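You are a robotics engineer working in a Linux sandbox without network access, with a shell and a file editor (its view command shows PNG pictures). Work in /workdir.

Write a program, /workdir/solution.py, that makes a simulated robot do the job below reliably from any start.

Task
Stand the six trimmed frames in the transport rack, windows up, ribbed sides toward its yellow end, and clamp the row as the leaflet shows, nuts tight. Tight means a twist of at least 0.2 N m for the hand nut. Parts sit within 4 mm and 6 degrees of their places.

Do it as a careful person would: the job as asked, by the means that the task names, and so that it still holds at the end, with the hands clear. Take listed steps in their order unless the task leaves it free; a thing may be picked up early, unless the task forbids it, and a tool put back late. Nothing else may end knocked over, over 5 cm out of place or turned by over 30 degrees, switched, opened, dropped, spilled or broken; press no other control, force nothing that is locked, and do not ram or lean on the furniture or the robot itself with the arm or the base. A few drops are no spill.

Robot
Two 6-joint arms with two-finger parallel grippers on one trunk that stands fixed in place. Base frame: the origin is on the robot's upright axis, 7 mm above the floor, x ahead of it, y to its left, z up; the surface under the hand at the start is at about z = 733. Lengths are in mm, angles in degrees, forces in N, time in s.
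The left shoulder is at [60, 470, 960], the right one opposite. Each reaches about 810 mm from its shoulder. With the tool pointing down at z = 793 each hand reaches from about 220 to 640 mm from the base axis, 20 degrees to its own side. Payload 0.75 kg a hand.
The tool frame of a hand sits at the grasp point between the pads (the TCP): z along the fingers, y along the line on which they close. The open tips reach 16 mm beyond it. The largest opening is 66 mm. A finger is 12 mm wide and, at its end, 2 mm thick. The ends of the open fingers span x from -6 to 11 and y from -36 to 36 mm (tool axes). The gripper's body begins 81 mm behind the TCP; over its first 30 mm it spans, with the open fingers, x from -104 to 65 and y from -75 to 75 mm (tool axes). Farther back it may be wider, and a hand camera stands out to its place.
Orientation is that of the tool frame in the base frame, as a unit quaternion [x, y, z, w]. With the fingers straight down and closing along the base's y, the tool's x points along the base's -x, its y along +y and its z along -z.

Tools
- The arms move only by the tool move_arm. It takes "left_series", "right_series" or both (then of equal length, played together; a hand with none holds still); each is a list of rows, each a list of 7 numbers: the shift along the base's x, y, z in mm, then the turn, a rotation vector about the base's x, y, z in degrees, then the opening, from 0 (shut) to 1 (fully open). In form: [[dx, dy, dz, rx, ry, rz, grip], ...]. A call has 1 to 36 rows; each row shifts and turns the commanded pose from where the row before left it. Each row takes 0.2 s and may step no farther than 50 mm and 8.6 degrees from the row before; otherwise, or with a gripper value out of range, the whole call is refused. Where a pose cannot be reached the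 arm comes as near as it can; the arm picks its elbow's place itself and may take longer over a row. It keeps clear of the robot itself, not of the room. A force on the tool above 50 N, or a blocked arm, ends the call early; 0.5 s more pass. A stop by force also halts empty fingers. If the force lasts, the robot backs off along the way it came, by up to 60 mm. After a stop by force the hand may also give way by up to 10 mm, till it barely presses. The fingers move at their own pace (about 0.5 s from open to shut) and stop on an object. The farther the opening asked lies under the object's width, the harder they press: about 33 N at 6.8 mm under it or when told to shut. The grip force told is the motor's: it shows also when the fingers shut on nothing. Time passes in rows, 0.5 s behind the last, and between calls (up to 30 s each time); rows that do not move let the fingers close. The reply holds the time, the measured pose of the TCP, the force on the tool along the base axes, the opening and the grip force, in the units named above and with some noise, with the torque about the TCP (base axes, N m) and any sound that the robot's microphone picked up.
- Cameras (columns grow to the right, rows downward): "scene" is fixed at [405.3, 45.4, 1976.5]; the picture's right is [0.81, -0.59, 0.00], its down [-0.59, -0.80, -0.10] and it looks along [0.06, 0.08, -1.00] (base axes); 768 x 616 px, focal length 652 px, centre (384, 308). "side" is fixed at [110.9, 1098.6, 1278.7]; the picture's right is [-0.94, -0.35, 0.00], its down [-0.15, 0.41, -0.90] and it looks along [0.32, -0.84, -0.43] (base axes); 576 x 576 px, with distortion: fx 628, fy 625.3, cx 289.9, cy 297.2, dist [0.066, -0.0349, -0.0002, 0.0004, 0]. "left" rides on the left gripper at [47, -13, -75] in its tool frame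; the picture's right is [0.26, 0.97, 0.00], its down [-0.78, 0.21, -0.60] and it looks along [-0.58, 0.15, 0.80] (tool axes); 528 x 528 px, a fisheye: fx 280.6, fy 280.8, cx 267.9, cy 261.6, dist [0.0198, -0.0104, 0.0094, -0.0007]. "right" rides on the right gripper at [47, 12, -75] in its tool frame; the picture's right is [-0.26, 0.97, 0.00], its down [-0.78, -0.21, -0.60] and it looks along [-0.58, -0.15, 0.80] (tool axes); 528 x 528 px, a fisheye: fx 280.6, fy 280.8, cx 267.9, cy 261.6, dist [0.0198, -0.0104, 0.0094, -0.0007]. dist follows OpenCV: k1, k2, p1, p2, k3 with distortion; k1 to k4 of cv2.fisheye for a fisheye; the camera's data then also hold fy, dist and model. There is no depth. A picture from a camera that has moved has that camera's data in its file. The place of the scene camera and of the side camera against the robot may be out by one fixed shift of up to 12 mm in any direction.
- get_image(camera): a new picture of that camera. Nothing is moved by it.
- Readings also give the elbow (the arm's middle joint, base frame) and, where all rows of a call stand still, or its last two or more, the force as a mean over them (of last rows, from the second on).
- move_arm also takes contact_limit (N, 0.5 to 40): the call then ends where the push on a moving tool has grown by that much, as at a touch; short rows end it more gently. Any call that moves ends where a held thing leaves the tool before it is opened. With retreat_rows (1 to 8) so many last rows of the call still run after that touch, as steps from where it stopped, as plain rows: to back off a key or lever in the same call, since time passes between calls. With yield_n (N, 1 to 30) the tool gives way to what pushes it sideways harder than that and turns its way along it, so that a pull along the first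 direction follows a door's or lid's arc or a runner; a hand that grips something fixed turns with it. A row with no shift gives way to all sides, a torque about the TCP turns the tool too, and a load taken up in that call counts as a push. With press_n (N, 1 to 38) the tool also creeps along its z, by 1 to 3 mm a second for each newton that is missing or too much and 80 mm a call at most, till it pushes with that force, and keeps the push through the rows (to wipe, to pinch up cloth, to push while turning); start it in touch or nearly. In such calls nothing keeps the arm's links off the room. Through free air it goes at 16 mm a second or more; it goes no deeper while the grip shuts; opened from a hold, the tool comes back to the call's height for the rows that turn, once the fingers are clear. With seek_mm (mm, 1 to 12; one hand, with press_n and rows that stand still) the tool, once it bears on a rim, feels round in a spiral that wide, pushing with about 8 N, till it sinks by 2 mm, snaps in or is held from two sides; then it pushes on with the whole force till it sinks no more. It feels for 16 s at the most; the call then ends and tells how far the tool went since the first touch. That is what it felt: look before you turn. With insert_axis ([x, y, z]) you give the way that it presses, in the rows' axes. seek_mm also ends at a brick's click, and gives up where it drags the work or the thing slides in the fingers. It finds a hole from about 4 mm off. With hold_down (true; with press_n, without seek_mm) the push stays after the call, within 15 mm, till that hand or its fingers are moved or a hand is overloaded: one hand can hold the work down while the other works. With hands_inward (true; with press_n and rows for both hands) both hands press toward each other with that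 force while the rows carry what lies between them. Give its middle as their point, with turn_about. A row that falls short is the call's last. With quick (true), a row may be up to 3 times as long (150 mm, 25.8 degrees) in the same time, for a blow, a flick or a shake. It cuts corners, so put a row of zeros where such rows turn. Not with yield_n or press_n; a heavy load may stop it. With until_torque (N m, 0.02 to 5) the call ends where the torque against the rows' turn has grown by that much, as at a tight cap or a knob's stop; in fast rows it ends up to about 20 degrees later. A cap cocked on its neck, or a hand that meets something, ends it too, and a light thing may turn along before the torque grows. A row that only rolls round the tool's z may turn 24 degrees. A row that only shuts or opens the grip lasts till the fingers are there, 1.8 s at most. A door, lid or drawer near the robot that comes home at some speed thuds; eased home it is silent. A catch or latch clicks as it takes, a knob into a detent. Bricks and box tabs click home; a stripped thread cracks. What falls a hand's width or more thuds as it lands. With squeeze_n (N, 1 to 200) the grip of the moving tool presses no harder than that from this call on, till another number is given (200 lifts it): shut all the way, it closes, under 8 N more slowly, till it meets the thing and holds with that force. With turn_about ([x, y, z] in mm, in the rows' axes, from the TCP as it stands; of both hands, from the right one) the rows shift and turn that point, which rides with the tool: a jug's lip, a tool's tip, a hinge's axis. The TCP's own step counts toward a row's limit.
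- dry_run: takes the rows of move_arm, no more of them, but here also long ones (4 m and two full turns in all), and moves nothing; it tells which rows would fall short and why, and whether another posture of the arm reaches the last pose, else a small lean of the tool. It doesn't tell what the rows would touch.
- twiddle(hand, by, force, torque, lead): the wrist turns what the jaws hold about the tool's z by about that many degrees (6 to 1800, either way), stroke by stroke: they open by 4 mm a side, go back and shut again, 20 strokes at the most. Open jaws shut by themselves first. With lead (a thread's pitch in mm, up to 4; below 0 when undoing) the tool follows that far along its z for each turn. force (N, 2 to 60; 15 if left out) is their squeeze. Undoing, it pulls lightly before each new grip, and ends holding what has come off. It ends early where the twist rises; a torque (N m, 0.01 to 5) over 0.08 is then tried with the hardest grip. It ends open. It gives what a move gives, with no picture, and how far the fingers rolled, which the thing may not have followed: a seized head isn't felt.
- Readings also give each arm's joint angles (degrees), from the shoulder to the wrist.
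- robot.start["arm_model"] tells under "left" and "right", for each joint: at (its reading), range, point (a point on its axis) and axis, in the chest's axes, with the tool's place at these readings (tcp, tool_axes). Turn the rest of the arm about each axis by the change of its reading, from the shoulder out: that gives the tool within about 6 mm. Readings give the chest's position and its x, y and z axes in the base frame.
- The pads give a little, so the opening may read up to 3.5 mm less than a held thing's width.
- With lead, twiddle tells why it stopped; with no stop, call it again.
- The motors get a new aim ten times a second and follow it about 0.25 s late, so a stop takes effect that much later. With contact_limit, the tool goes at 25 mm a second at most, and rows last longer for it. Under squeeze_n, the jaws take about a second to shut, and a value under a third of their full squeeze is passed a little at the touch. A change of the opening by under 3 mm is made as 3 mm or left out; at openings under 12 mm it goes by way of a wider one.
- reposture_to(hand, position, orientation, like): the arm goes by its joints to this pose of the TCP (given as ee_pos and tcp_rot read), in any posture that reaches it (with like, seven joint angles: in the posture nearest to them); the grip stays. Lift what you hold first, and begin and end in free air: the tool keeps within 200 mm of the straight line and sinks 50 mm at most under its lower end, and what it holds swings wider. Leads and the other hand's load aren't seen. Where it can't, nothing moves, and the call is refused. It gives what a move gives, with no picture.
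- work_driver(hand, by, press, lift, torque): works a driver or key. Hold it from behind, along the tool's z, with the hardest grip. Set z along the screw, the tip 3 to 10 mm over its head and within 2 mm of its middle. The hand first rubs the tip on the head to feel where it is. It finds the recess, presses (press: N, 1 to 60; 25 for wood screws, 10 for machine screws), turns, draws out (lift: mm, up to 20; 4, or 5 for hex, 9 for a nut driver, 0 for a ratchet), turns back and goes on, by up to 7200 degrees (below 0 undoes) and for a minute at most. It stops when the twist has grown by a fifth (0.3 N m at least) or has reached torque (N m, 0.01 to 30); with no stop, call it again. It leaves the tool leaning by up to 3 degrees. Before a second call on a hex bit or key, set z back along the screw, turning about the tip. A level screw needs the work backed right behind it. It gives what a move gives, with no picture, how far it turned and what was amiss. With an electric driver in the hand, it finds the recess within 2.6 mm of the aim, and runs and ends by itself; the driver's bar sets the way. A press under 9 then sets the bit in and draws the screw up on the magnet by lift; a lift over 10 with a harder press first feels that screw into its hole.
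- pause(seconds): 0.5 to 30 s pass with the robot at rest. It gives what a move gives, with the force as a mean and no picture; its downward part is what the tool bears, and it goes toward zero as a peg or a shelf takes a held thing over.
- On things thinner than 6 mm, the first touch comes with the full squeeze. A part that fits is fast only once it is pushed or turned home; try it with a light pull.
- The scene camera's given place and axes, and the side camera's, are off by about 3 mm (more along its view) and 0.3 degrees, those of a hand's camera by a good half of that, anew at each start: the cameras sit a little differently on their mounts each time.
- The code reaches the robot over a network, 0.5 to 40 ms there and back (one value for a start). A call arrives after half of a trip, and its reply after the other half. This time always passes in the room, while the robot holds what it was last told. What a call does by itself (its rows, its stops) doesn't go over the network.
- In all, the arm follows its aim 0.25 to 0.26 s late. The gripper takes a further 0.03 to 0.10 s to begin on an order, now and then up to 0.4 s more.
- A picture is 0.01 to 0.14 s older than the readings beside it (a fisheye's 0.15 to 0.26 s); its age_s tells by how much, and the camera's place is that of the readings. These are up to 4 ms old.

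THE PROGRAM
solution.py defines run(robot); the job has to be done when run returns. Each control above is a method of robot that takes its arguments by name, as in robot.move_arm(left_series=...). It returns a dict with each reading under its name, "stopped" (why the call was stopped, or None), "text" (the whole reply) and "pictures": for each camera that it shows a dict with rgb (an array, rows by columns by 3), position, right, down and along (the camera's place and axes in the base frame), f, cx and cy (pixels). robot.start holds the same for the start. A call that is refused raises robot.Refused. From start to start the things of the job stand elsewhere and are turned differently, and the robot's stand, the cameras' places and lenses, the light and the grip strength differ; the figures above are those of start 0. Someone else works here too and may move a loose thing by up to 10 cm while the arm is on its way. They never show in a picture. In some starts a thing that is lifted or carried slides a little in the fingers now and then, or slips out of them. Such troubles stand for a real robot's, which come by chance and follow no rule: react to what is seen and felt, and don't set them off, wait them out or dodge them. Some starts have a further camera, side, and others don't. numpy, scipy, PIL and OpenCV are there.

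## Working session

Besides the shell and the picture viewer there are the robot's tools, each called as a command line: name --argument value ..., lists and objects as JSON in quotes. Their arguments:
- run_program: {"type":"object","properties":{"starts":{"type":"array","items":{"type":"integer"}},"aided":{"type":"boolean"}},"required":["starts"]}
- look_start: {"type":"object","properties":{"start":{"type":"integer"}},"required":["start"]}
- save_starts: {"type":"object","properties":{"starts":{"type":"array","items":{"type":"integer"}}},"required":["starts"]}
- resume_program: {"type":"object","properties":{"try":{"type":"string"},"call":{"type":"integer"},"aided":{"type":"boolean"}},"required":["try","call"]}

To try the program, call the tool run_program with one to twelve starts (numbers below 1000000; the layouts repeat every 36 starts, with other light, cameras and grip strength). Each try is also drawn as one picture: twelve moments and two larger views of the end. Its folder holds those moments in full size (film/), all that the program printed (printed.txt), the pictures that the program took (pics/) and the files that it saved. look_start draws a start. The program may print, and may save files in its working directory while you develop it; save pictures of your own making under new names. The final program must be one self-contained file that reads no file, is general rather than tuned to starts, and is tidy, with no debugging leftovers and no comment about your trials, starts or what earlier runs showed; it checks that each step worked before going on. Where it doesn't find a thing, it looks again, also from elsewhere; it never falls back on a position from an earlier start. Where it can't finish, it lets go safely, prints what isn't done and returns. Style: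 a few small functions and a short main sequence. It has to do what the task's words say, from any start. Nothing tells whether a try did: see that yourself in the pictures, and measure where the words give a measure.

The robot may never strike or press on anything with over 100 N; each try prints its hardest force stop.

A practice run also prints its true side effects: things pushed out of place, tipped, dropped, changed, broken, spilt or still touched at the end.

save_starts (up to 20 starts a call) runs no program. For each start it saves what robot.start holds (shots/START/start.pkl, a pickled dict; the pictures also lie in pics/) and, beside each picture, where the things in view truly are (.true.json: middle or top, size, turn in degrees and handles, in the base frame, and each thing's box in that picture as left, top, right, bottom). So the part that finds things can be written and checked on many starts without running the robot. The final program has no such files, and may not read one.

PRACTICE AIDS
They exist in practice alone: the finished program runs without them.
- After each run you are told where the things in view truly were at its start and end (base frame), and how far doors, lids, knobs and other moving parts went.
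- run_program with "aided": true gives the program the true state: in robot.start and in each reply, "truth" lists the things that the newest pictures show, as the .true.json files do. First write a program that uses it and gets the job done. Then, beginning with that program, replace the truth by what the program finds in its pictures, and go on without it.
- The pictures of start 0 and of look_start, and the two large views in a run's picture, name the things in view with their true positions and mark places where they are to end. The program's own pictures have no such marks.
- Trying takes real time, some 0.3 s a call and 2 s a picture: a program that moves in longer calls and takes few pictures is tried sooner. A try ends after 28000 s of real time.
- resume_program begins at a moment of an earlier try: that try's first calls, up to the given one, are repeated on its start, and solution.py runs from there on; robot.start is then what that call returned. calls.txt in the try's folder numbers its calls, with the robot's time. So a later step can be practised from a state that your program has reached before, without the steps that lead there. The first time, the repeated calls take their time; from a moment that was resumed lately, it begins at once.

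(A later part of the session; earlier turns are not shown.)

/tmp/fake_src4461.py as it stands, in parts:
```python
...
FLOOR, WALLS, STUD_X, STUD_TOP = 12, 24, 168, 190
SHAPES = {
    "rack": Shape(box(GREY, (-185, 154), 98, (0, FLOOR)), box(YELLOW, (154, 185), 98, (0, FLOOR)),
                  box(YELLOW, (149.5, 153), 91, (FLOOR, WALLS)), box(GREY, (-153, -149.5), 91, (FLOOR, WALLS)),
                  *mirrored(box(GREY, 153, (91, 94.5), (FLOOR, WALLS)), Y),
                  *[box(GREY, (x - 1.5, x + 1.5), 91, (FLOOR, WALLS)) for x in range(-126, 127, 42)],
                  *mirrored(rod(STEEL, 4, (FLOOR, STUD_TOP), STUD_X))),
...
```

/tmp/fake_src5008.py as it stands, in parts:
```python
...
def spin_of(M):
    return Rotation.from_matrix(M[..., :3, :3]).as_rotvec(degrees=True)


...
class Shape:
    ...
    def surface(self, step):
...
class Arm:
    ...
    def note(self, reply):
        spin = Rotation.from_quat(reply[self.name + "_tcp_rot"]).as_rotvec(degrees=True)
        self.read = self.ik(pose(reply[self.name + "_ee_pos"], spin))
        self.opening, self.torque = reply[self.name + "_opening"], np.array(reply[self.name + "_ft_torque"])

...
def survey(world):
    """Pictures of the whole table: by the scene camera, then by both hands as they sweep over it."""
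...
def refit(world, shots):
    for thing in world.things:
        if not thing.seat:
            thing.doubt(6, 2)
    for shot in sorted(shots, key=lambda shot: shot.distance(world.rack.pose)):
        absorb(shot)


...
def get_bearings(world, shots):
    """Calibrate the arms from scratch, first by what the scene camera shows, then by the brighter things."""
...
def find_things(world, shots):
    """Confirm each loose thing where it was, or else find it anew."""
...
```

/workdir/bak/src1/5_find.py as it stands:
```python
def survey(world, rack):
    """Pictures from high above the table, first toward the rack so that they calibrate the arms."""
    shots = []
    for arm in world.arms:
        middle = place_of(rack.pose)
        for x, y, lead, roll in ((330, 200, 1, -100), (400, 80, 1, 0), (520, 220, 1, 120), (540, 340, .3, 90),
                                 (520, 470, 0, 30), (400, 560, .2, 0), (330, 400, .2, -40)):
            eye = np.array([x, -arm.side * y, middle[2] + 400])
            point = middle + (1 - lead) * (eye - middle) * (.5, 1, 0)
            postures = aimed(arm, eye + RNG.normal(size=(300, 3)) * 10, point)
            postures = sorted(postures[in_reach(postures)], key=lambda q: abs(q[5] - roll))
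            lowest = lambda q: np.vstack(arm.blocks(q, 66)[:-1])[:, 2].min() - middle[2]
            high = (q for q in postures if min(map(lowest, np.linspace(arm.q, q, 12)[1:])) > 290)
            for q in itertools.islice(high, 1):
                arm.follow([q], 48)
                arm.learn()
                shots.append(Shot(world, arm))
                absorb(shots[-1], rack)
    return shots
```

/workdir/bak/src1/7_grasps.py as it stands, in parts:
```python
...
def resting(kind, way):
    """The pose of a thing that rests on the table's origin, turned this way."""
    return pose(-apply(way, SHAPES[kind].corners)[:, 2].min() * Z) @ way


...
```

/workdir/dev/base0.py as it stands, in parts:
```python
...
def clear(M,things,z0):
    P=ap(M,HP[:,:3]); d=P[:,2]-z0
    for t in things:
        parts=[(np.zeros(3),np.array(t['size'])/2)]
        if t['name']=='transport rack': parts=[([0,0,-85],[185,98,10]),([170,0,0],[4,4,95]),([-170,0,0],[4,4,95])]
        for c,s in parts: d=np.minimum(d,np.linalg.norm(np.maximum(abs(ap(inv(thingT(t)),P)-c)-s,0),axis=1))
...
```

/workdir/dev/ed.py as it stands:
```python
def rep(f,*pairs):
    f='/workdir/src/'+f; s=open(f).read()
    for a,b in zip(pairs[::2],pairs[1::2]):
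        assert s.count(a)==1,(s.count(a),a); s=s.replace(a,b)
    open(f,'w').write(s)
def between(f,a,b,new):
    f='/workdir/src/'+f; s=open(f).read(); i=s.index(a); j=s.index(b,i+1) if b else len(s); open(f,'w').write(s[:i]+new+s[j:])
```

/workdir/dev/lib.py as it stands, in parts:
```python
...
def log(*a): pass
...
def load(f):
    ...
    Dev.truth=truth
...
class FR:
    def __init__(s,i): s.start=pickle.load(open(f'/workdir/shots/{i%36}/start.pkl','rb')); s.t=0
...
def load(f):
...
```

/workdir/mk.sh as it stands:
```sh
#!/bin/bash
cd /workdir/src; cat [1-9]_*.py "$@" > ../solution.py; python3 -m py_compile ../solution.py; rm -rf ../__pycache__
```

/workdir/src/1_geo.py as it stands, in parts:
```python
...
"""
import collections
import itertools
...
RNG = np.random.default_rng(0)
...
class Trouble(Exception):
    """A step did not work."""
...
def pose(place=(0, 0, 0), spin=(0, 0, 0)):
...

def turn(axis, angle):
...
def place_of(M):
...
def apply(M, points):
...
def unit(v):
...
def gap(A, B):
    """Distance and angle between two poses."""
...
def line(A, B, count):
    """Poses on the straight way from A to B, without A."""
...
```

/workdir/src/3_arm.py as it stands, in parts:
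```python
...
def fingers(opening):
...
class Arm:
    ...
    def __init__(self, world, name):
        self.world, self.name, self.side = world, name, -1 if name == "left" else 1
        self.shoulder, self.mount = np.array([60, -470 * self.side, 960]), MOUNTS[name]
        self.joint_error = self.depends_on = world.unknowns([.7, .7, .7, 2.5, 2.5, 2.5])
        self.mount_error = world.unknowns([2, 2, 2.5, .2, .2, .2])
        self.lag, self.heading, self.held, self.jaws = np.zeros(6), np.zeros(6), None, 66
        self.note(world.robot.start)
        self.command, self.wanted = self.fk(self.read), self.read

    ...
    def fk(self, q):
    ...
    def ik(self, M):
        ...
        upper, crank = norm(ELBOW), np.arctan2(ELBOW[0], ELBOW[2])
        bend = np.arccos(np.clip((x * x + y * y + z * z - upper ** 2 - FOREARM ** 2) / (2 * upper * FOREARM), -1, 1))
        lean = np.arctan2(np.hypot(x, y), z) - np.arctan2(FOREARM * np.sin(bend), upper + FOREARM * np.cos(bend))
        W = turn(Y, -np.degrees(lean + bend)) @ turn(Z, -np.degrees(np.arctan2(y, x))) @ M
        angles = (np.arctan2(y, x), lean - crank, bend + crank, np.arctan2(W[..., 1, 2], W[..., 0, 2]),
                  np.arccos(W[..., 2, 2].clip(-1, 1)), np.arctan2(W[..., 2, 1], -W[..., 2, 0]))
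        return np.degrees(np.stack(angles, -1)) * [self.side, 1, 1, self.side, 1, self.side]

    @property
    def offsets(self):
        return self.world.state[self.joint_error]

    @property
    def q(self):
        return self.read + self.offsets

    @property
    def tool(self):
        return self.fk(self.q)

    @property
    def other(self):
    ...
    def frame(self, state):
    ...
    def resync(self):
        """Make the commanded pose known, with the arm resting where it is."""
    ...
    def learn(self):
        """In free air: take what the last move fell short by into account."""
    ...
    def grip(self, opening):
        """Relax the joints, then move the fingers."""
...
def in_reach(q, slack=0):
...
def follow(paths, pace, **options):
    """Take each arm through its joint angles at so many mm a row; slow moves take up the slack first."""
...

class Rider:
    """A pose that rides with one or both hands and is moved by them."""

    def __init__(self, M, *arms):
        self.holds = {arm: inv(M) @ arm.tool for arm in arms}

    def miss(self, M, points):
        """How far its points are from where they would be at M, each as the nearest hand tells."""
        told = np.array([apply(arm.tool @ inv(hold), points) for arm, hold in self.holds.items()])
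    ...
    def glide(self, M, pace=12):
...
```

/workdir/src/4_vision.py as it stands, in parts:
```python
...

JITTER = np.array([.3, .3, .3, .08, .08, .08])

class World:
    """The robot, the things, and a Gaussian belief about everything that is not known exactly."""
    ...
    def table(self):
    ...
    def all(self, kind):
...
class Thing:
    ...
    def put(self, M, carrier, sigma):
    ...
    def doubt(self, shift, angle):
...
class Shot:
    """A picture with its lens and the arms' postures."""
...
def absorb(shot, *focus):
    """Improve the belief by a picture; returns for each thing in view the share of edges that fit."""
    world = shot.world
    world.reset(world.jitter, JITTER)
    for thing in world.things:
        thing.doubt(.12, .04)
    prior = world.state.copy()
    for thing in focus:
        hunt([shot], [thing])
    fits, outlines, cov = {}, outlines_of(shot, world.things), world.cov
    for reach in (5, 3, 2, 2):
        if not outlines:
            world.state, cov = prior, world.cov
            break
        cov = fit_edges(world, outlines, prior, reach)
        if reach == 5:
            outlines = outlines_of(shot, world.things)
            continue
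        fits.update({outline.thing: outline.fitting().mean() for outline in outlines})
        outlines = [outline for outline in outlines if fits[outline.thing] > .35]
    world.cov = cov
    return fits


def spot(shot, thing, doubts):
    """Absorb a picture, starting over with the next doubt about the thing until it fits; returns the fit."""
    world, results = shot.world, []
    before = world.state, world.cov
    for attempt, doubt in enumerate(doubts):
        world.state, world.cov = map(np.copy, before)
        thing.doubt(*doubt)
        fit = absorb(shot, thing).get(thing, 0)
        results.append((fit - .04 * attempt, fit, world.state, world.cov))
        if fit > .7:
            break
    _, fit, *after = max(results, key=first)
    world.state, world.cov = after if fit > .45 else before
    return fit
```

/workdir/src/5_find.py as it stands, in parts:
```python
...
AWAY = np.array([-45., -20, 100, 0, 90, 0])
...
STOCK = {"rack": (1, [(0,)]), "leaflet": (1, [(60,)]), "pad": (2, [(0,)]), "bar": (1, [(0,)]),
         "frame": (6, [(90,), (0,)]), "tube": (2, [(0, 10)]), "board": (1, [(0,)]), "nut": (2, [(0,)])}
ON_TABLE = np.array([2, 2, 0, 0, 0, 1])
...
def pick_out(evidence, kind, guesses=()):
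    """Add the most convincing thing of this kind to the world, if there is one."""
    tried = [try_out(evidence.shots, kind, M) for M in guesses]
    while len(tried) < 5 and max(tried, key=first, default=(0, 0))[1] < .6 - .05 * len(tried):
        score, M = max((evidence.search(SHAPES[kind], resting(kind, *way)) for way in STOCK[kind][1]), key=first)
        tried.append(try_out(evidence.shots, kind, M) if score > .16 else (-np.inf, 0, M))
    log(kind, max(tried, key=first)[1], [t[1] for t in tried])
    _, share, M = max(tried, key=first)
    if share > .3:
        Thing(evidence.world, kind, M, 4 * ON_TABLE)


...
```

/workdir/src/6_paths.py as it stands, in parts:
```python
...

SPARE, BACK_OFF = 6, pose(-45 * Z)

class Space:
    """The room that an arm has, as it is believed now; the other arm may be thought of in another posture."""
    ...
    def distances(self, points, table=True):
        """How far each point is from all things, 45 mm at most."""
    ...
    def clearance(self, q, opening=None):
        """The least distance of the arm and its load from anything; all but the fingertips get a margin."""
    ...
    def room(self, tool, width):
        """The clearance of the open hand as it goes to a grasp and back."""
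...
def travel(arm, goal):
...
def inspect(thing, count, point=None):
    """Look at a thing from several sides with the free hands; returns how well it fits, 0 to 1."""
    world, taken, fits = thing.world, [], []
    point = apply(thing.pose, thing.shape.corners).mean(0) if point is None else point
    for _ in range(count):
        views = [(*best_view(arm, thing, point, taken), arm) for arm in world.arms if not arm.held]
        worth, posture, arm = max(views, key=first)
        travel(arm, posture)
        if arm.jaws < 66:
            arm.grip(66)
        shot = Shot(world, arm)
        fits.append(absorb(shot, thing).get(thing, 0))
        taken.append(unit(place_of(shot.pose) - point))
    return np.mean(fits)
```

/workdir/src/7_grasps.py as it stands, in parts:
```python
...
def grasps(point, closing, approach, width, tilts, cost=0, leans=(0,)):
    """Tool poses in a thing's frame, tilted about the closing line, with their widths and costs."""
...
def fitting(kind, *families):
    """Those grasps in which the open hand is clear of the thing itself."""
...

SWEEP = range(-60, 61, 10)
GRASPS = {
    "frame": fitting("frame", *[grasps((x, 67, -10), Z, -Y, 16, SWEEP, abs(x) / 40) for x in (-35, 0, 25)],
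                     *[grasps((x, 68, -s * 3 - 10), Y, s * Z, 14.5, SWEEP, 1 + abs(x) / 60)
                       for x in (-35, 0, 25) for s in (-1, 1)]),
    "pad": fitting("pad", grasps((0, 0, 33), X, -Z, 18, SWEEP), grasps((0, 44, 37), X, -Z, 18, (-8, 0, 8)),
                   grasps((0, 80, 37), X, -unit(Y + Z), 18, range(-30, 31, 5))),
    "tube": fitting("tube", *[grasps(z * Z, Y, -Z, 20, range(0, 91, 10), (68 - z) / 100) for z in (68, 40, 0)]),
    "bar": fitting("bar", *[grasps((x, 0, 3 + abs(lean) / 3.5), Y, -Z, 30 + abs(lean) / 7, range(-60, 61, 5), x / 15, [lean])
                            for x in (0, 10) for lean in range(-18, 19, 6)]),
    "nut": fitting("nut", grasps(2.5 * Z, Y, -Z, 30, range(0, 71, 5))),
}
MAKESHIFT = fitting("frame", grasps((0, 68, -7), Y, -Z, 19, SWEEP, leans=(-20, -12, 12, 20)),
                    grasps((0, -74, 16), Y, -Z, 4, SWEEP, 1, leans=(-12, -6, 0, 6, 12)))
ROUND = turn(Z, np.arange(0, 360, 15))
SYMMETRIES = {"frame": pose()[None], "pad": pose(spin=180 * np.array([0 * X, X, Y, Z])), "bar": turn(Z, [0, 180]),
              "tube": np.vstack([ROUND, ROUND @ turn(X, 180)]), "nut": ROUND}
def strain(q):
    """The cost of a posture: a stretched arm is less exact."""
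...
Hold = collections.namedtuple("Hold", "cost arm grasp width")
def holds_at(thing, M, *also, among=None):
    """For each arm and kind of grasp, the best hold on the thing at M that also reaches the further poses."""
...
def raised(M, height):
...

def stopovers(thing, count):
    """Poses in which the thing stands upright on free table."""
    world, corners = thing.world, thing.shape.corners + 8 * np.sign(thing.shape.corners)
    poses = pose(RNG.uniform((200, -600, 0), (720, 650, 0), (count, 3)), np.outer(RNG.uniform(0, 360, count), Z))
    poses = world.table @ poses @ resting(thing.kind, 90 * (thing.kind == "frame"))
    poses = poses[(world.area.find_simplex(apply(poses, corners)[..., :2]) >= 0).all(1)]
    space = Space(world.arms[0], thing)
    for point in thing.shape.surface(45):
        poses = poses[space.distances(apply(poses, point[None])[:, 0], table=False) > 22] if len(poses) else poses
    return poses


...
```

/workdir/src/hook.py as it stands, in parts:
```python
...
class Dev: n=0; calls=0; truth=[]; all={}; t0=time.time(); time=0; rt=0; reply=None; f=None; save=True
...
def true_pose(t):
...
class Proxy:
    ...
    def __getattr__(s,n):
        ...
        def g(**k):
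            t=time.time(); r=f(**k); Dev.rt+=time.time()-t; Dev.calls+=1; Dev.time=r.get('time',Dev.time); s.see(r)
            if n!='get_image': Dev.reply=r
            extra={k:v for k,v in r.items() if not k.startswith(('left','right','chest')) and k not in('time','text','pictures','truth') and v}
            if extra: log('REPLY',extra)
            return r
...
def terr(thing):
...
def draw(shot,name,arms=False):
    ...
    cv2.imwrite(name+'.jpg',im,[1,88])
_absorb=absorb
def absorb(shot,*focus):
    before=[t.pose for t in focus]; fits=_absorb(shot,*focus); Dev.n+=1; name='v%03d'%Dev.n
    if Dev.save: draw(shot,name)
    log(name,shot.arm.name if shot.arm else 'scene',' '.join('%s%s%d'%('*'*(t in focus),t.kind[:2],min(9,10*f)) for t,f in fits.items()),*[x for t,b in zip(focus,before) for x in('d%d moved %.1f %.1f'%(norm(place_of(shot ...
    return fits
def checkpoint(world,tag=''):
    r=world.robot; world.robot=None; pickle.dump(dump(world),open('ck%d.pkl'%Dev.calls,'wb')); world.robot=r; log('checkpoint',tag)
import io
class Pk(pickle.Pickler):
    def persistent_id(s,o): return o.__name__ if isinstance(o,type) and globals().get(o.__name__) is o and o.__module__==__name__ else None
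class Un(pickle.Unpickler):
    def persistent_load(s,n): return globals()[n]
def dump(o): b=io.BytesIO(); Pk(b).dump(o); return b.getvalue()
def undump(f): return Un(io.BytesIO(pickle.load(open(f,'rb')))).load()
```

```bash
cd /workdir/src && cp -r . ../bak/src2 && PYTHONPATH=../dev python3 - <<'E'
from ed import *
between('3_arm.py','class Rider:',None,'''def glide(arm, tool, pace=12):
    """Move the tool straight to a pose."""
    start = arm.fk(arm.wanted + arm.offsets)
    path = arm.ik(line(start, tool, 1 + int(np.dot(gap(start, tool), (1, 2)) / max(10, pace / 2))))
    if not in_reach(path, slack=6).all():
        raise Trouble(f"the {arm.name} arm does not reach that far")
    follow({arm: path}, pace)


def settle(arm, tool, within, points=np.zeros((1, 3))):
    """In free air: creep up to a pose until these points of the tool's frame are so near to where they belong."""
    for attempt in range(8):
        glide(arm, tool)
        arm.learn()
        if norm((apply(arm.tool, points) - apply(tool, points)) * (1, 1, .5), axis=1).max() < within + .1 * attempt:
            break


''')
rep('3_arm.py','self.lag, self.heading, self.held, self.jaws = np.zeros(6), np.zeros(6), None, 66','self.lag, self.heading, self.jaws, self.held, self.width = np.zeros(6), np.zeros(6), 66, None, 0',
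'''    @property
    def other(self):''','''    @property
    def grasp(self):
        return inv(self.held.pose) @ self.tool

    @property
    def other(self):''')
rep('4_vision.py','fit = absorb(shot, thing).get(thing, 0)','fit = absorb(shot, thing).get(thing, 1)','fit > .45 else before','fit > POOR_FIT else before','JITTER = np.array([.3, .3, .3, .08, .08, .08])','JITTER, POOR_FIT = np.array([.3, .3, .3, .08, .08, .08]), .37','fits[outline.thing] > .35','fits[outline.thing] > POOR_FIT')
rep('6_paths.py','''        fits.append(absorb(shot, thing).get(thing, 0))''','''        fits.append(spot(shot, thing, DOUBTS))''','SPARE, BACK_OFF = 6, pose(-45 * Z)','SPARE, BACK_OFF, DOUBTS = 6, pose(-45 * Z), [(.3, .3), (3, 3), (8, 8)]')
between('7_grasps.py','SWEEP = range','ROUND = turn','''SWEEP = range(-60, 61, 10)
GRASPS = {
    "frame": fitting("frame", *[grasps((x, 67, -10), Z, -Y, 16, SWEEP, abs(x) / 40) for x in (-35, 0, 25)],
                     *[grasps((x, 68, -s * 3 - 10), Y, s * Z, 14.5, SWEEP, 1 + abs(x) / 60)
                       for x in (-35, 0, 25) for s in (-1, 1)],
                     grasps((0, 68, -7), Y, -Z, 19, range(-40, 41, 20), 3, (-20, -12, 12, 20)),
                     grasps((0, -74, 16), Y, -Z, 4, range(-30, 31, 15), 4, (-12, -6, 0, 6, 12))),
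    "pad": fitting("pad", grasps((0, 0, 33), X, -Z, 18, SWEEP), grasps((0, 44, 37), X, -Z, 18, (-8, 0, 8)),
                   grasps((0, 80, 37), X, -unit(Y + Z), 18, range(-30, 31, 5))),
    "tube": fitting("tube", *[grasps(z * Z, Y, -Z, 20, range(0, 91, 10), (68 - z) / 100) for z in (68, 40, 0)]),
    "bar": fitting("bar", *[grasps((x, 0, 3 + abs(lean) / 3.5), Y, -Z, 30 + abs(lean) / 6, range(-50, 51, 5), x / 15, [lean])
                            for x in (0, 12) for lean in (-20, -14, -7, 0, 7, 14, 20)]),
    "nut": fitting("nut", grasps(2.5 * Z, Y, -Z, 30, range(0, 71, 5))),
}
''')
between('7_grasps.py','def stopovers',None,'''def in_shadow(world, M, start):
    """Whether a place is abreast of the rack, and so far beyond its middle or farther."""
    x, y, _ = np.moveaxis(place_of(inv(world.rack.pose) @ M), -1, 0)
    return (abs(x) < 240) & (y * np.sign(world.rack.pose[0, 1]) > start)


def stopovers(thing, count):
    """Poses in which the thing rests on free table."""
    world, corners = thing.world, thing.shape.corners + 8 * np.sign(thing.shape.corners)
    poses = pose(RNG.uniform((200, -600, 0), (720, 650, 0), (count, 3)), np.outer(RNG.uniform(0, 360, count), Z))
    poses = world.table @ poses @ RNG.choice([resting(thing.kind, tip * (thing.kind == "frame")) for tip in (0, 90)], count)
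    poses = poses[(world.area.find_simplex(apply(poses, corners)[..., :2]) >= 0).all(1)]
    space = Space(world.arms[0], thing)
    for point in thing.shape.surface(45):
        poses = poses[space.distances(apply(poses, point[None])[:, 0], table=False) > 22] if len(poses) else poses
    return poses


def meeting_places(thing, count):
    """Poses in the air between the arms."""
    poses = pose(RNG.uniform((300, -120, 200), (520, 120, 380), (count, 3)), RNG.normal(size=(count, 3)) * 10)
    tips = RNG.uniform(0, 180 if thing.kind == "frame" else 360, count)
    return thing.world.table @ poses @ turn(Z, RNG.uniform(0, 360, count)) @ turn(X, tips)


def draw_holds(thing, holds, poses):
    """A hold drawn at random for each pose, cheap ones more often: costs, holds, tool poses."""
    costs, symmetries = np.array([hold.cost for hold in holds]), RNG.choice(SYMMETRIES[thing.kind], len(poses))
    drawn = RNG.choice(len(holds), len(poses), p=np.exp(-costs) / np.exp(-costs).sum())
    tools = poses @ symmetries @ np.array([hold.grasp for hold in holds])[drawn]
    strains = strain(holds[0].arm.ik(np.array([tools, tools @ BACK_OFF, raised(tools, 45)]))).max(0)
    return costs[drawn] + strains, [holds[k] for k in drawn], tools


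Exchange = collections.namedtuple("Exchange", "cost old new pose in_air")


def exchange(thing, takes, leaves, in_air):
    """The cheapest change from one of these holds to one of those, if there is any."""
    places = meeting_places(thing, 15000) if in_air else stopovers(thing, 15000)
    if not len(places):
        return None
    poses = RNG.choice(places, 15000)
    (cost, old, old_tools), (more, new, new_tools) = (draw_holds(thing, holds, poses) for holds in (takes, leaves))
    apart = norm(place_of((old_tools - new_tools) @ pose(-40 * Z)), axis=1)
    cost += more + ((110 / (apart + 1)) ** 3 if in_air else 2 + in_shadow(thing.world, poses, -160))
    for k in np.argsort(cost)[:min(200, np.isfinite(cost).sum())]:
        ends = (old[k], old_tools[k]), (new[k], new_tools[k])
        if all(Space(hold.arm, thing, other.arm.ik(its_tool) if in_air else AWAY).room(tool, hold.width) > 10 * in_air
               for (hold, tool), (other, its_tool) in (ends, ends[::-1])):
            M = old_tools[k] @ inv(old[k].grasp)
            if not in_air or Space(old[k].arm, thing).distances(apply(M, thing.shape.points)).min() > 25:
                return Exchange(cost[k], old[k], new[k]._replace(grasp=inv(M) @ new_tools[k]), M, in_air)
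    return None


def best_exchange(thing, takes, leaves, ways=(False, True)):
    """By way of the table or from hand to hand in the air, whichever is cheaper."""
    givers, takers = ([list(group) for _, group in itertools.groupby(holds, lambda hold: hold.arm)] for holds in (takes, leaves))
    found = [exchange(thing, old, new, in_air) for old, new, in_air in itertools.product(givers, takers, ways)
             if not in_air or (old[0].arm is not new[0].arm and thing.kind not in ("bar", "nut"))]
    return min(filter(None, found), key=first, default=None)


def any_holds(thing):
    return [Hold(cost, arm, grasp, width) for arm in thing.world.arms for grasp, width, cost in zip(*GRASPS[thing.kind])]


''')
E
cat > 8_skills.py <<'E'
# ---------------------------------------------------------------- taking and putting

IN_HAND, IN_RACK = np.array([1.5, 1.5, 1.5, 2, 4, 2]), [1.5, 1.5, 3, 1.5, 1.5, 1]


def go(arm, tool):
    if not arm.other.held:
        travel(arm.other, AWAY)
    travel(arm, arm.ik(tool))


def check(arm, thing):
    if spot(Shot(arm.world, arm), thing, DOUBTS) < POOR_FIT:
        raise Trouble(f"a {thing.kind} is not where it should be")


def open_around(arm, thing, tool):
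    """Open so that the fingers have most room there, on their inner and their outer sides."""
    space = Space(arm, thing)
    arm.grip(arm.width + max(range(SPARE, 21, 2), key=lambda spare: min(
        spare / 2, 1 + space.distances(apply(tool, np.vstack(fingers(arm.width + spare))) + 8 * Z).min())))


def let_go(arm, M, carrier, sigma):
    thing, arm.held = arm.held, None
    open_around(arm, thing, arm.tool)
    thing.put(M, carrier, sigma)
    glide(arm, arm.tool @ BACK_OFF)
    arm.learn()


def take(thing, hold):
    """Grip a thing and lift it, or take it over from the other hand."""
    arm, arm.width = hold.arm, hold.width
    open_around(arm, thing, thing.pose @ hold.grasp)
    go(arm, thing.pose @ hold.grasp @ BACK_OFF)
    check(arm, thing)
    settle(arm, thing.pose @ hold.grasp @ pose(-24 * Z), 1.5)
    settle(arm, thing.pose @ hold.grasp, 1.2)
    arm.grip(0)
    if not hold.width / 3 - 2 < arm.opening < hold.width + 5:
        raise Trouble(f"the fingers missed a {thing.kind}")
    arm.held = thing
    if arm.other.held:
        let_go(arm.other, thing.pose, arm, IN_HAND)
    else:
        thing.put(thing.pose, arm, IN_HAND)
        glide(arm, raised(arm.tool, 45), 8)
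        arm.learn()
    check(arm, thing)


def hold_of(arm):
    return Hold(0, arm, arm.grasp, arm.width)


def lowest_points(arm, M):
    """The corners that the held thing stands on at M, in the tool's frame."""
    corners = arm.held.shape.corners
    return apply(inv(arm.grasp), corners[np.argsort(apply(M, corners)[:, 2])[:4]])


def set_down(arm, M):
    local = inv(arm.world.table) @ M
    go(arm, raised(M, 30) @ arm.grasp)
    check(arm, arm.held)
    M = arm.world.table @ local
    settle(arm, raised(M, 7) @ arm.grasp, 1.5, lowest_points(arm, M))
    glide(arm, raised(M, -3) @ arm.grasp, 4)
    let_go(arm, M, arm.world, 1.5 * ON_TABLE)


def put_aside(arm):
    swap = best_exchange(arm.held, [hold_of(arm)], any_holds(arm.held), ways=[False])
    if not swap:
        raise Trouble(f"there is no place to put a {arm.held.kind} down")
    set_down(arm, swap.pose)


def takes_of(thing):
    return holds_at(thing, thing.pose, raised(thing.pose, 45))


def clear_behind_rack(world):
    """Fetch small parts from behind the rack before the frames bar the way to them."""
    for thing in world.all("nut"):
        if not thing.seat and in_shadow(world, thing.pose, 90) and takes_of(thing):
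            inspect(thing, 1)
            for hold in sorted(takes_of(thing).values(), key=first)[:1]:
                take(thing, hold)
                put_aside(hold.arm)


# ---------------------------------------------------------------- filling the rack

Seat = collections.namedtuple("Seat", "kind local depth slant", defaults=[pose()])
UPRIGHT, BAR_Z, PITCH = turn(Z, 90) @ turn(X, 90), FLOOR + 158, 1.25
SEATS = [*[Seat("frame", pose((x, 0, FLOOR + 75)) @ UPRIGHT, WALLS - FLOOR) for x in range(-105, 106, 42)],
         *[Seat("pad", pose((s * 138.3, 0, FLOOR + 45)), WALLS - FLOOR - 2, pose(-42 * Z, s * 8 * Y) @ pose(45 * Z))
           for s in (-1, 1)],
         *[Seat("tube", pose((x, 0, FLOOR + 78)), STUD_TOP - FLOOR) for x in (-STUD_X, STUD_X)],
         Seat("bar", pose(BAR_Z * Z), STUD_TOP - BAR_Z + 2),
         *[Seat("nut", pose((x, 0, STUD_TOP + 5)), 3) for x in (-STUD_X, STUD_X)]]
NUDGES = pose(1.5 * np.vstack([0 * X, turn(Z, [0, 180, 60, 240, 120, 300])[:, :3, 0]]))


def leaves_of(thing, seat, among=None):
    M = thing.world.rack.pose @ seat.local @ seat.slant
    return holds_at(thing, M, raised(M, seat.depth + 8), M @ turn(Z, -35 * (seat.kind == "nut")), among=among)


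def choose(world, seat):
    """A loose thing for the seat, the hold to pick it up in, and the holds in which it can go in."""
    rack = world.rack.pose
    loose = [thing for thing in world.all(seat.kind) if not thing.seat]
    for thing in sorted(loose, key=lambda thing: ((inv(rack) @ thing.pose)[0, 3] > 0, gap(thing.pose, rack @ seat.local)[0])):
        if inspect(thing, 1) < POOR_FIT:
            raise Trouble(f"a {thing.kind} is not where it was")
        takes, leaves = takes_of(thing), leaves_of(thing, seat)
        if takes and leaves:
            easiest = min(takes.values(), key=first)
            plans = [(takes[key].cost + leaves[key].cost, takes[key]) for key in takes if key in leaves] + [(99, easiest)]
            if min(plans, key=first)[0] > easiest.cost + min(leaves.values(), key=first).cost + 3:
                plans.append(best_exchange(thing, takes.values(), leaves.values()))
            return thing, min(filter(None, plans), key=first)[1], leaves.values()
    raise Trouble(f"no {seat.kind} can be taken to its place")


def fetch(world, seat):
    """Get a thing into a hand that can seat it; returns the arm and which way round the thing goes in."""
    thing, hold, leaves = choose(world, seat)
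    for _ in range(4):
        take(thing, hold)
        arm = hold.arm
        leave = leaves_of(thing, seat, among=(arm.grasp[None], [arm.width], [0])).get((arm, 0))
        if leave:
            return arm, leave.grasp @ inv(arm.grasp)
        swap = best_exchange(thing, [hold_of(arm)], leaves) or best_exchange(thing, [hold_of(arm)], any_holds(thing))
        if not swap:
            break
        if swap.in_air:
            go(arm, swap.pose @ arm.grasp)
        else:
            set_down(arm, swap.pose)
        hold = swap.new
    raise Trouble(f"no hand gets a hold that lets a {seat.kind} go in")


def poke(arm, M, depth):
    """Lower the held thing onto M for as long as it follows; returns how far above M it stays."""
    settle(arm, raised(M, depth + 4) @ arm.grasp, .5, lowest_points(arm, M))
    for goal in sorted({depth - 8, *range(depth - 16, 0, -25), min(-4, depth - 8)}, reverse=True):
        if goal < depth - 30:
            travel(arm.other, AWAY)
        glide(arm, raised(M, goal) @ arm.grasp, 4)
        height = (arm.held.pose - M)[2, 3]
        if height > goal + 4.5:
            break
    return height


def insert(arm, local, depth):
    """Feel the held thing into its place in the rack."""
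    thing, rack, limit = arm.held, arm.world.rack, 4
    go(arm, raised(rack.pose @ local, depth + 10) @ arm.grasp)
    for attempt, nudge in enumerate([*NUDGES] * 3):
        if attempt % len(NUDGES) == 0:
            inspect(thing, 2, apply(arm.tool, lowest_points(arm, rack.pose @ local)).mean(0))
        check(arm, thing)
        if thing.kind == "nut" and attempt % len(NUDGES) == 0:
            limit = poke(arm, pose(7 * arm.tool[:3, 1]) @ rack.pose @ local, depth) - 1.7
            glide(arm, raised(arm.tool, 6))
        if poke(arm, rack.pose @ nudge @ local, depth) < limit:
            return
        glide(arm, raised(rack.pose @ nudge @ local, depth + 8) @ arm.grasp, 8)
        rack.doubt(.3, .1)
    raise Trouble(f"a {thing.kind} does not go in")


def sits(thing, seat, within):
    """Whether the thing is in its seat, by position and by how upright it stands."""
    local = inv(thing.world.rack.pose) @ thing.pose
    upright = abs(local[2, :3] @ seat.local[2, :3]) > np.cos(np.radians(5))
    return upright and gap(local, seat.local)[0] < within


def fill(world, seat):
    arm, way_round = fetch(world, seat)
    thing, rack = arm.held, world.rack
    insert(arm, seat.local @ seat.slant @ way_round, seat.depth)
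    if seat.kind == "nut":
        glide(arm, raised(thing.pose, -6) @ turn(Z, -35) @ arm.grasp, 30)
    let_go(arm, rack.pose @ seat.local @ way_round, rack, IN_RACK)
    rack.doubt(1, .3)
    if inspect(thing, 2) < POOR_FIT or not sits(thing, seat, 4):
        raise Trouble(f"a {seat.kind} does not sit in its place")
    thing.seat = seat


def longest_stroke(arm, nut):
    """Tool poses, around the nut's middle and 8 degrees apart, of the longest clockwise turn that the arm can make."""
    space, best = Space(arm, nut, AWAY), []
    top = place_of(nut.world.rack.pose @ nut.seat.local)
    for grasp in GRASPS["nut"][0]:
        ring, stroke = pose(2 * Z) @ turn(Z, -np.arange(0, 720, 8)) @ grasp, []
        low, high = (arm.ik(pose(top + height * Z) @ ring) for height in (-9, 3))
        usable = in_reach(low) & in_reach(high) & (abs(low - np.roll(low, 1, 0)).max(1) < 25) & (high[:, 2] > 30)
        for tool, q, fine in zip(ring, low, usable) if usable.sum() > 2 * len(best) else ():
            stroke = stroke + [tool] if fine and space.clearance(q, 46) > 1 else []
            best = max(best, stroke, key=len)
    return np.array(best)


def turn_nut(arm, nut, stroke):
    """One stroke; returns whether the twist stopped it."""
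    nut.world.rack.doubt(1.5, .5)
    check(arm, nut)
    centre, sinking = place_of(nut.pose), np.outer(np.arange(len(stroke)), Z) * PITCH / 45
    settle(arm, pose(centre) @ stroke[0], 1.2)
    arm.grip(0)
    try:
        follow({arm: arm.ik(pose(centre - sinking) @ stroke)}, 40, until_torque=.3)
        nut.local, stopped = pose(-sinking[-1]) @ nut.local, False
    except Trouble as stop:
        if "torque" not in str(stop):
            raise
        stopped = True
    arm.grip(46)
    way_back = arm.ik(pose(centre + 4 * Z) @ stroke)
    follow({arm: way_back[:norm(way_back - arm.q, axis=1).argmin() + 1:3][::-1]}, 100)
    arm.learn()
    return stopped


def tighten(nut):
    """Turn a nut until it is down on the bar and the twist has stopped two strokes in a row."""
    rack, stops = nut.world.rack, 0
    stroke, arm = max(((longest_stroke(arm, nut), arm) for arm in nut.world.arms), key=lambda way: len(way[0]))
    if len(stroke) < 4:
        raise Trouble("no hand can turn a nut")
    nut.put(rack.pose @ pose((nut.seat.local[0, 3], 0, (inv(rack.pose) @ nut.pose)[2, 3])), rack, [.1, .1, 1, 0, 0, 0])
    arm.width = 30
    arm.grip(46)
    go(arm, pose(place_of(nut.pose)) @ stroke[0] @ BACK_OFF)
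    for _ in range(450 // (len(stroke) - 1)):
        stops = (stops + 1) * turn_nut(arm, nut, stroke)
        if stops >= 2 and (inv(rack.pose) @ nut.pose)[2, 3] < BAR_Z + 20:
            glide(arm, arm.tool @ BACK_OFF)
            return
    raise Trouble("a nut does not come tight")


E
cat > 9_main.py <<'E'
# ---------------------------------------------------------------- the job

def look_around(world):
    shots = survey(world)
    if any(thing.seat for thing in world.things):
        refit(world, shots)
    else:
        get_bearings(world, shots)
    find_things(world, shots)
    for kind, (count, _) in STOCK.items():
        if len(world.all(kind)) < count:
            raise Trouble(f"a {kind} is not to be seen")


def withdraw(arm):
    """Put down what the hand still holds and fold the arm away."""
    with contextlib.suppress(Trouble):
        if arm.held and arm.opening > arm.width / 3 - 2:
            glide(arm, raised(arm.tool, 15))
            inspect(arm.held, 2)
            put_aside(arm)
    with contextlib.suppress(Trouble):
        if arm.held:
            arm.world.things.remove(arm.held)
            arm.held = None
        arm.grip(max(arm.jaws, arm.width + SPARE))
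        if Space(arm).clearance(arm.q) < 10:
            glide(arm, arm.tool @ BACK_OFF)
    with contextlib.suppress(Trouble):
        travel(arm, AWAY)


def empty_seats(world):
    return [seat for seat in SEATS if all(thing.seat is not seat for thing in world.things)]


def assemble(world):
    for seat in empty_seats(world):
        if seat.kind == "frame":
            clear_behind_rack(world)
        fill(world, seat)
    for nut in (world.all("nut") * 2)[:3]:
        tighten(nut)


def run(robot):
    world = World(robot)
    for arm in world.arms:
        arm.resync()
    for _ in range(10):
        try:
            look_around(world)
            assemble(world)
            print("The row is clamped.")
            return
        except (Trouble, robot.Refused) as trouble:
            print("Trouble:", trouble)
        finally:
            for arm in sorted(world.arms, key=lambda arm: bool(arm.held)):
                withdraw(arm)
    print("Not done:", *[f"a {seat.kind} is not in place," for seat in empty_seats(world)], "the nuts are not tight.")
E
sed -i 's/^import collections$/import collections\nimport contextlib/' 1_geo.py
```

```text
(no output)
```

```bash
cd /workdir/src && PYTHONPATH=../dev python3 - <<'E'
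from ed import *
rep('8_skills.py','''    open_around(arm, thing, arm.tool)
    thing.put(M, carrier, sigma)
''','''    thing.put(M, carrier, sigma)
    open_around(arm, thing, arm.tool)
''')
between('hook.py','_absorb=absorb','import io','''_absorb=absorb
def absorb(shot,*focus):
    before=[t.pose for t in focus]; fits=_absorb(shot,*focus)
    if not focus: return fits
    Dev.n+=1; name='v%04d_%d'%(Dev.calls,Dev.n%10)
    if Dev.save and (Dev.save>1 or fits.get(focus[0],0)<.6): draw(shot,name)
    log('  ',name,shot.arm.name[0] if shot.arm else 'scene',' '.join('%s%s%d'%('*'*(t in focus),t.kind[:2],min(9,10*f)) for t,f in fits.items()),*[x for t,b in zip(focus,before) for x in('d%d moved %.1f %.1f'%(norm(place_of(shot.pose-t.pose)),*gap(b,t.pose)),'err',terr(t))])
    return fits
def checkpoint(world,tag=''):
    r=world.robot; world.robot=None; pickle.dump(dump(world),open('ck%d.pkl'%Dev.calls,'wb')); world.robot=r; log('CHECKPOINT',tag)
''')
between('hook.py','class Pk','def dump','''class Pk(pickle.Pickler):
    def persistent_id(s,o):
        if isinstance(o,Shape): return 'SHAPES[%r]'%[k for k,v in SHAPES.items() if v is o][0]
        if isinstance(o,Seat): return 'SEATS[%d]'%[k for k,v in enumerate(SEATS) if v is o][0]
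        return o.__name__ if isinstance(o,type) and globals().get(o.__name__) is o and o.__module__==__name__ else None
class Un(pickle.Unpickler):
    def persistent_load(s,n): return eval(n)
''')
rep('hook.py',"if extra: log('REPLY',extra)","if set(extra)-{'stops so far'}: log('REPLY',{k:v for k,v in extra.items() if not k.startswith('stopped in')})")
E
cat > exp3.py <<'E'
import resource
def hd(h,M=None):
    T=h.grasp if M is None else M@h.grasp
    return '%s at%s z%s y%s c%.1f'%(h.arm.name,place_of(h.grasp@pose(9*Z)).round(),T[:3,2].round(1),T[:3,1].round(1),h.cost)
def wrap(name,before=None,after=None):
    f=globals()[name]
    def g(*a,**k):
        if before: before(*a,**k)
        r=f(*a,**k)
        if after: after(r,*a,**k)
        return r
    globals()[name]=g
def rel(thing):
    R=[t for t in Dev.all.values() if 'rack' in t['name']]
    c=[(norm(place_of(M-thing.pose)),i,M,t) for i,t in enumerate(Dev.truth) for k,M in [true_pose(t)] if k==thing.kind]
    R=[t for t in Dev.truth if 'rack' in t['name']] or R
    if R and c: return place_of(inv(true_pose(R[-1])[1])@min(c)[2]).round(1),min(c)[3].get('tilt',0),round(min(c)[3].get('yaw',0)-R[-1]['yaw'],1)
wrap('fill',lambda w,s:checkpoint(w,(s.kind,s.local[0,3].item())),lambda r,w,s:log('FILLED',s.kind,'cpu %d'%time.process_time(),'mem',resource.getrusage(0).ru_maxrss//1000))
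wrap('tighten',lambda n:checkpoint(n.world,'tighten'),lambda r,n:log('TIGHT'))
wrap('take',lambda t,h:log('TAKE',t.kind,place_of(t.pose).round(),hd(h,t.pose),h.arm.ik(t.pose@h.grasp).round()),lambda r,t,h:log('  taken open',h.arm.opening,'off',place_of(inv(h.grasp)@h.arm.grasp).round(1),spin_of(inv(h.grasp)@h.arm.grasp).round(1)))
wrap('best_exchange',None,lambda r,*a,**k:log('EXCHANGE',r and ('air' if r.in_air else 'table',round(float(r.cost),1),place_of(r.pose).round().tolist(),hd(r.old,r.pose),hd(r.new,r.pose))))
wrap('insert',lambda a,l,d:log('INSERT',a.name,a.ik(a.world.rack.pose@l@a.grasp).round()))
wrap('poke',None,lambda r,a,M,d:log('  poke %.1f'%r,(place_of(a.held.pose-M)@a.world.rack.pose[:3,:3])[:2].round(1)))
wrap('sits',None,lambda r,t,s,*a:log('  sits',r,place_of(inv(t.world.rack.pose)@t.pose).round(1),'true',*(rel(t) or ())))
wrap('turn_nut',None,lambda r,a,n,s:log('  stroke',len(s),r,'z %.1f'%(inv(n.world.rack.pose)@n.pose)[2,3],*(rel(n) or ())))
wrap('withdraw',lambda a:log('WITHDRAW',a.name,a.held and a.held.kind))
def found(r,w,s):
    Dev.truth=list(Dev.all.values()); log('FOUND',*['%s%s'%(t.kind[:2],'?' if terr(t) is None else '%d/%d'%(norm(terr(t)[:3]),norm(terr(t)[3:])*(t.kind in('frame','rack')))) for t in w.things])
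wrap('find_things',None,found)
wrap('survey',lambda w:(Dev.all.clear(),checkpoint(w,'survey')))
def _ti(s,*a): Exception.__init__(s,*a); log('TROUBLE',*a,'@',*[f.name for f in traceback.extract_stack()[:-1] if f.name in globals() and f.name!='run'][-5:])
Trouble.__init__=_ti
_run=run; _World=World
def run(robot):
  global look_around
  try:
    cv2.setNumThreads(1); robot=Proxy(robot)
    if robot.start['time']>0:
        f=open('/workdir/dev/resume.txt').read().strip(); w=undump(f); w.robot=robot; Dev.calls=int(f.split('ck')[-1][:-4])
        _World.__new__=staticmethod(lambda c,*a:w if a else object.__new__(c)); _World.__init__=lambda s,r:None
        for a in w.arms: a.note(robot.start)
        if w.things and not os.path.exists('/workdir/dev/resume_look'):
            la=look_around
            def look_around(w): globals()['look_around']=la
    _run(robot)
  except Exception: log(traceback.format_exc()); print(traceback.format_exc()[-800:])
  log('END cpu %d'%time.process_time())
E
sed -i "s/    log(kind, max(tried, key=first)\[1\], \[t\[1\] for t in tried\])\n//" 5_find.py; PYTHONPATH=../dev python3 - <<'E'
from ed import *
rep('5_find.py','''    log(kind, max(tried, key=first)[1], [t[1] for t in tried])
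''','')
E
cd ../dev; cat > t6.py <<'E'
exec(open('lib.py').read())
import resource
def errs(w):
    R=[M for k,M in map(true_pose,Dev.truth) if k=='rack'][0]; D=R@inv(w.things[0].pose); o=[]
    for t in w.things[1:]:
        c=[(gap(D@t.pose,M)) for k,M in map(true_pose,Dev.truth) if k==t.kind]
        if c:
            d,a=min(c); a=0 if t.kind in('nut','tube') else a if t.kind in('frame','leaflet') else min(a,180-a)
            o.append('%s%.0f/%.0f'%(t.kind[:2],d,a)+'!!!'*int(d>9 or a>5))
    return ' '.join(o)+' MISSING'*(len(w.things)<16)
for st in eval(sys.argv[1]):
    w,shots,truth=load(st); t0=time.time()
    get_bearings(w,shots); find_things(w,shots)
    print(st,'%.0fs'%(time.time()-t0),resource.getrusage(0).ru_maxrss//1000,errs(w),flush=True)
E
python3 t6.py '(6,18)' & python3 t6.py '(3,0)'; wait; env | grep -i thread; nproc; free -m
```

```text
3 59s 341 le1/0 pa2/0 pa1/0 ba2/0 tu2/0 tu2/0 bo2/0 nu2/0 nu1/0 fr2/0 fr2/0 fr1/0 fr1/0 fr2/0 fr2/0
6 63s 342 le1/0 pa2/1 pa1/0 ba2/0 tu1/0 tu1/0 bo1/0 nu1/0 nu2/0 fr4/0 fr3/1 fr2/0 fr1/0 fr1/0 fr2/0
0 49s 341 le1/1 pa2/1 pa2/0 ba2/0 tu4/0 tu4/0 bo4/0 nu3/0 nu3/0 fr3/1 fr3/0 fr2/1 fr3/0 fr2/1 fr3/0
18 52s 342 le1/1 pa1/0 pa1/0 ba1/0 tu1/0 tu2/0 bo2/0 nu1/0 nu2/0 fr3/0 fr2/1 fr1/1 fr2/0 fr2/0 fr2/1
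2
               total        used        free      shared  buff/cache   available
Mem:            3984         317        3433          13         456        3667
Swap:              0           0           0
```

```bash
cd /workdir && ./mk.sh hook.py exp3.py
```

```text
(no output)
```

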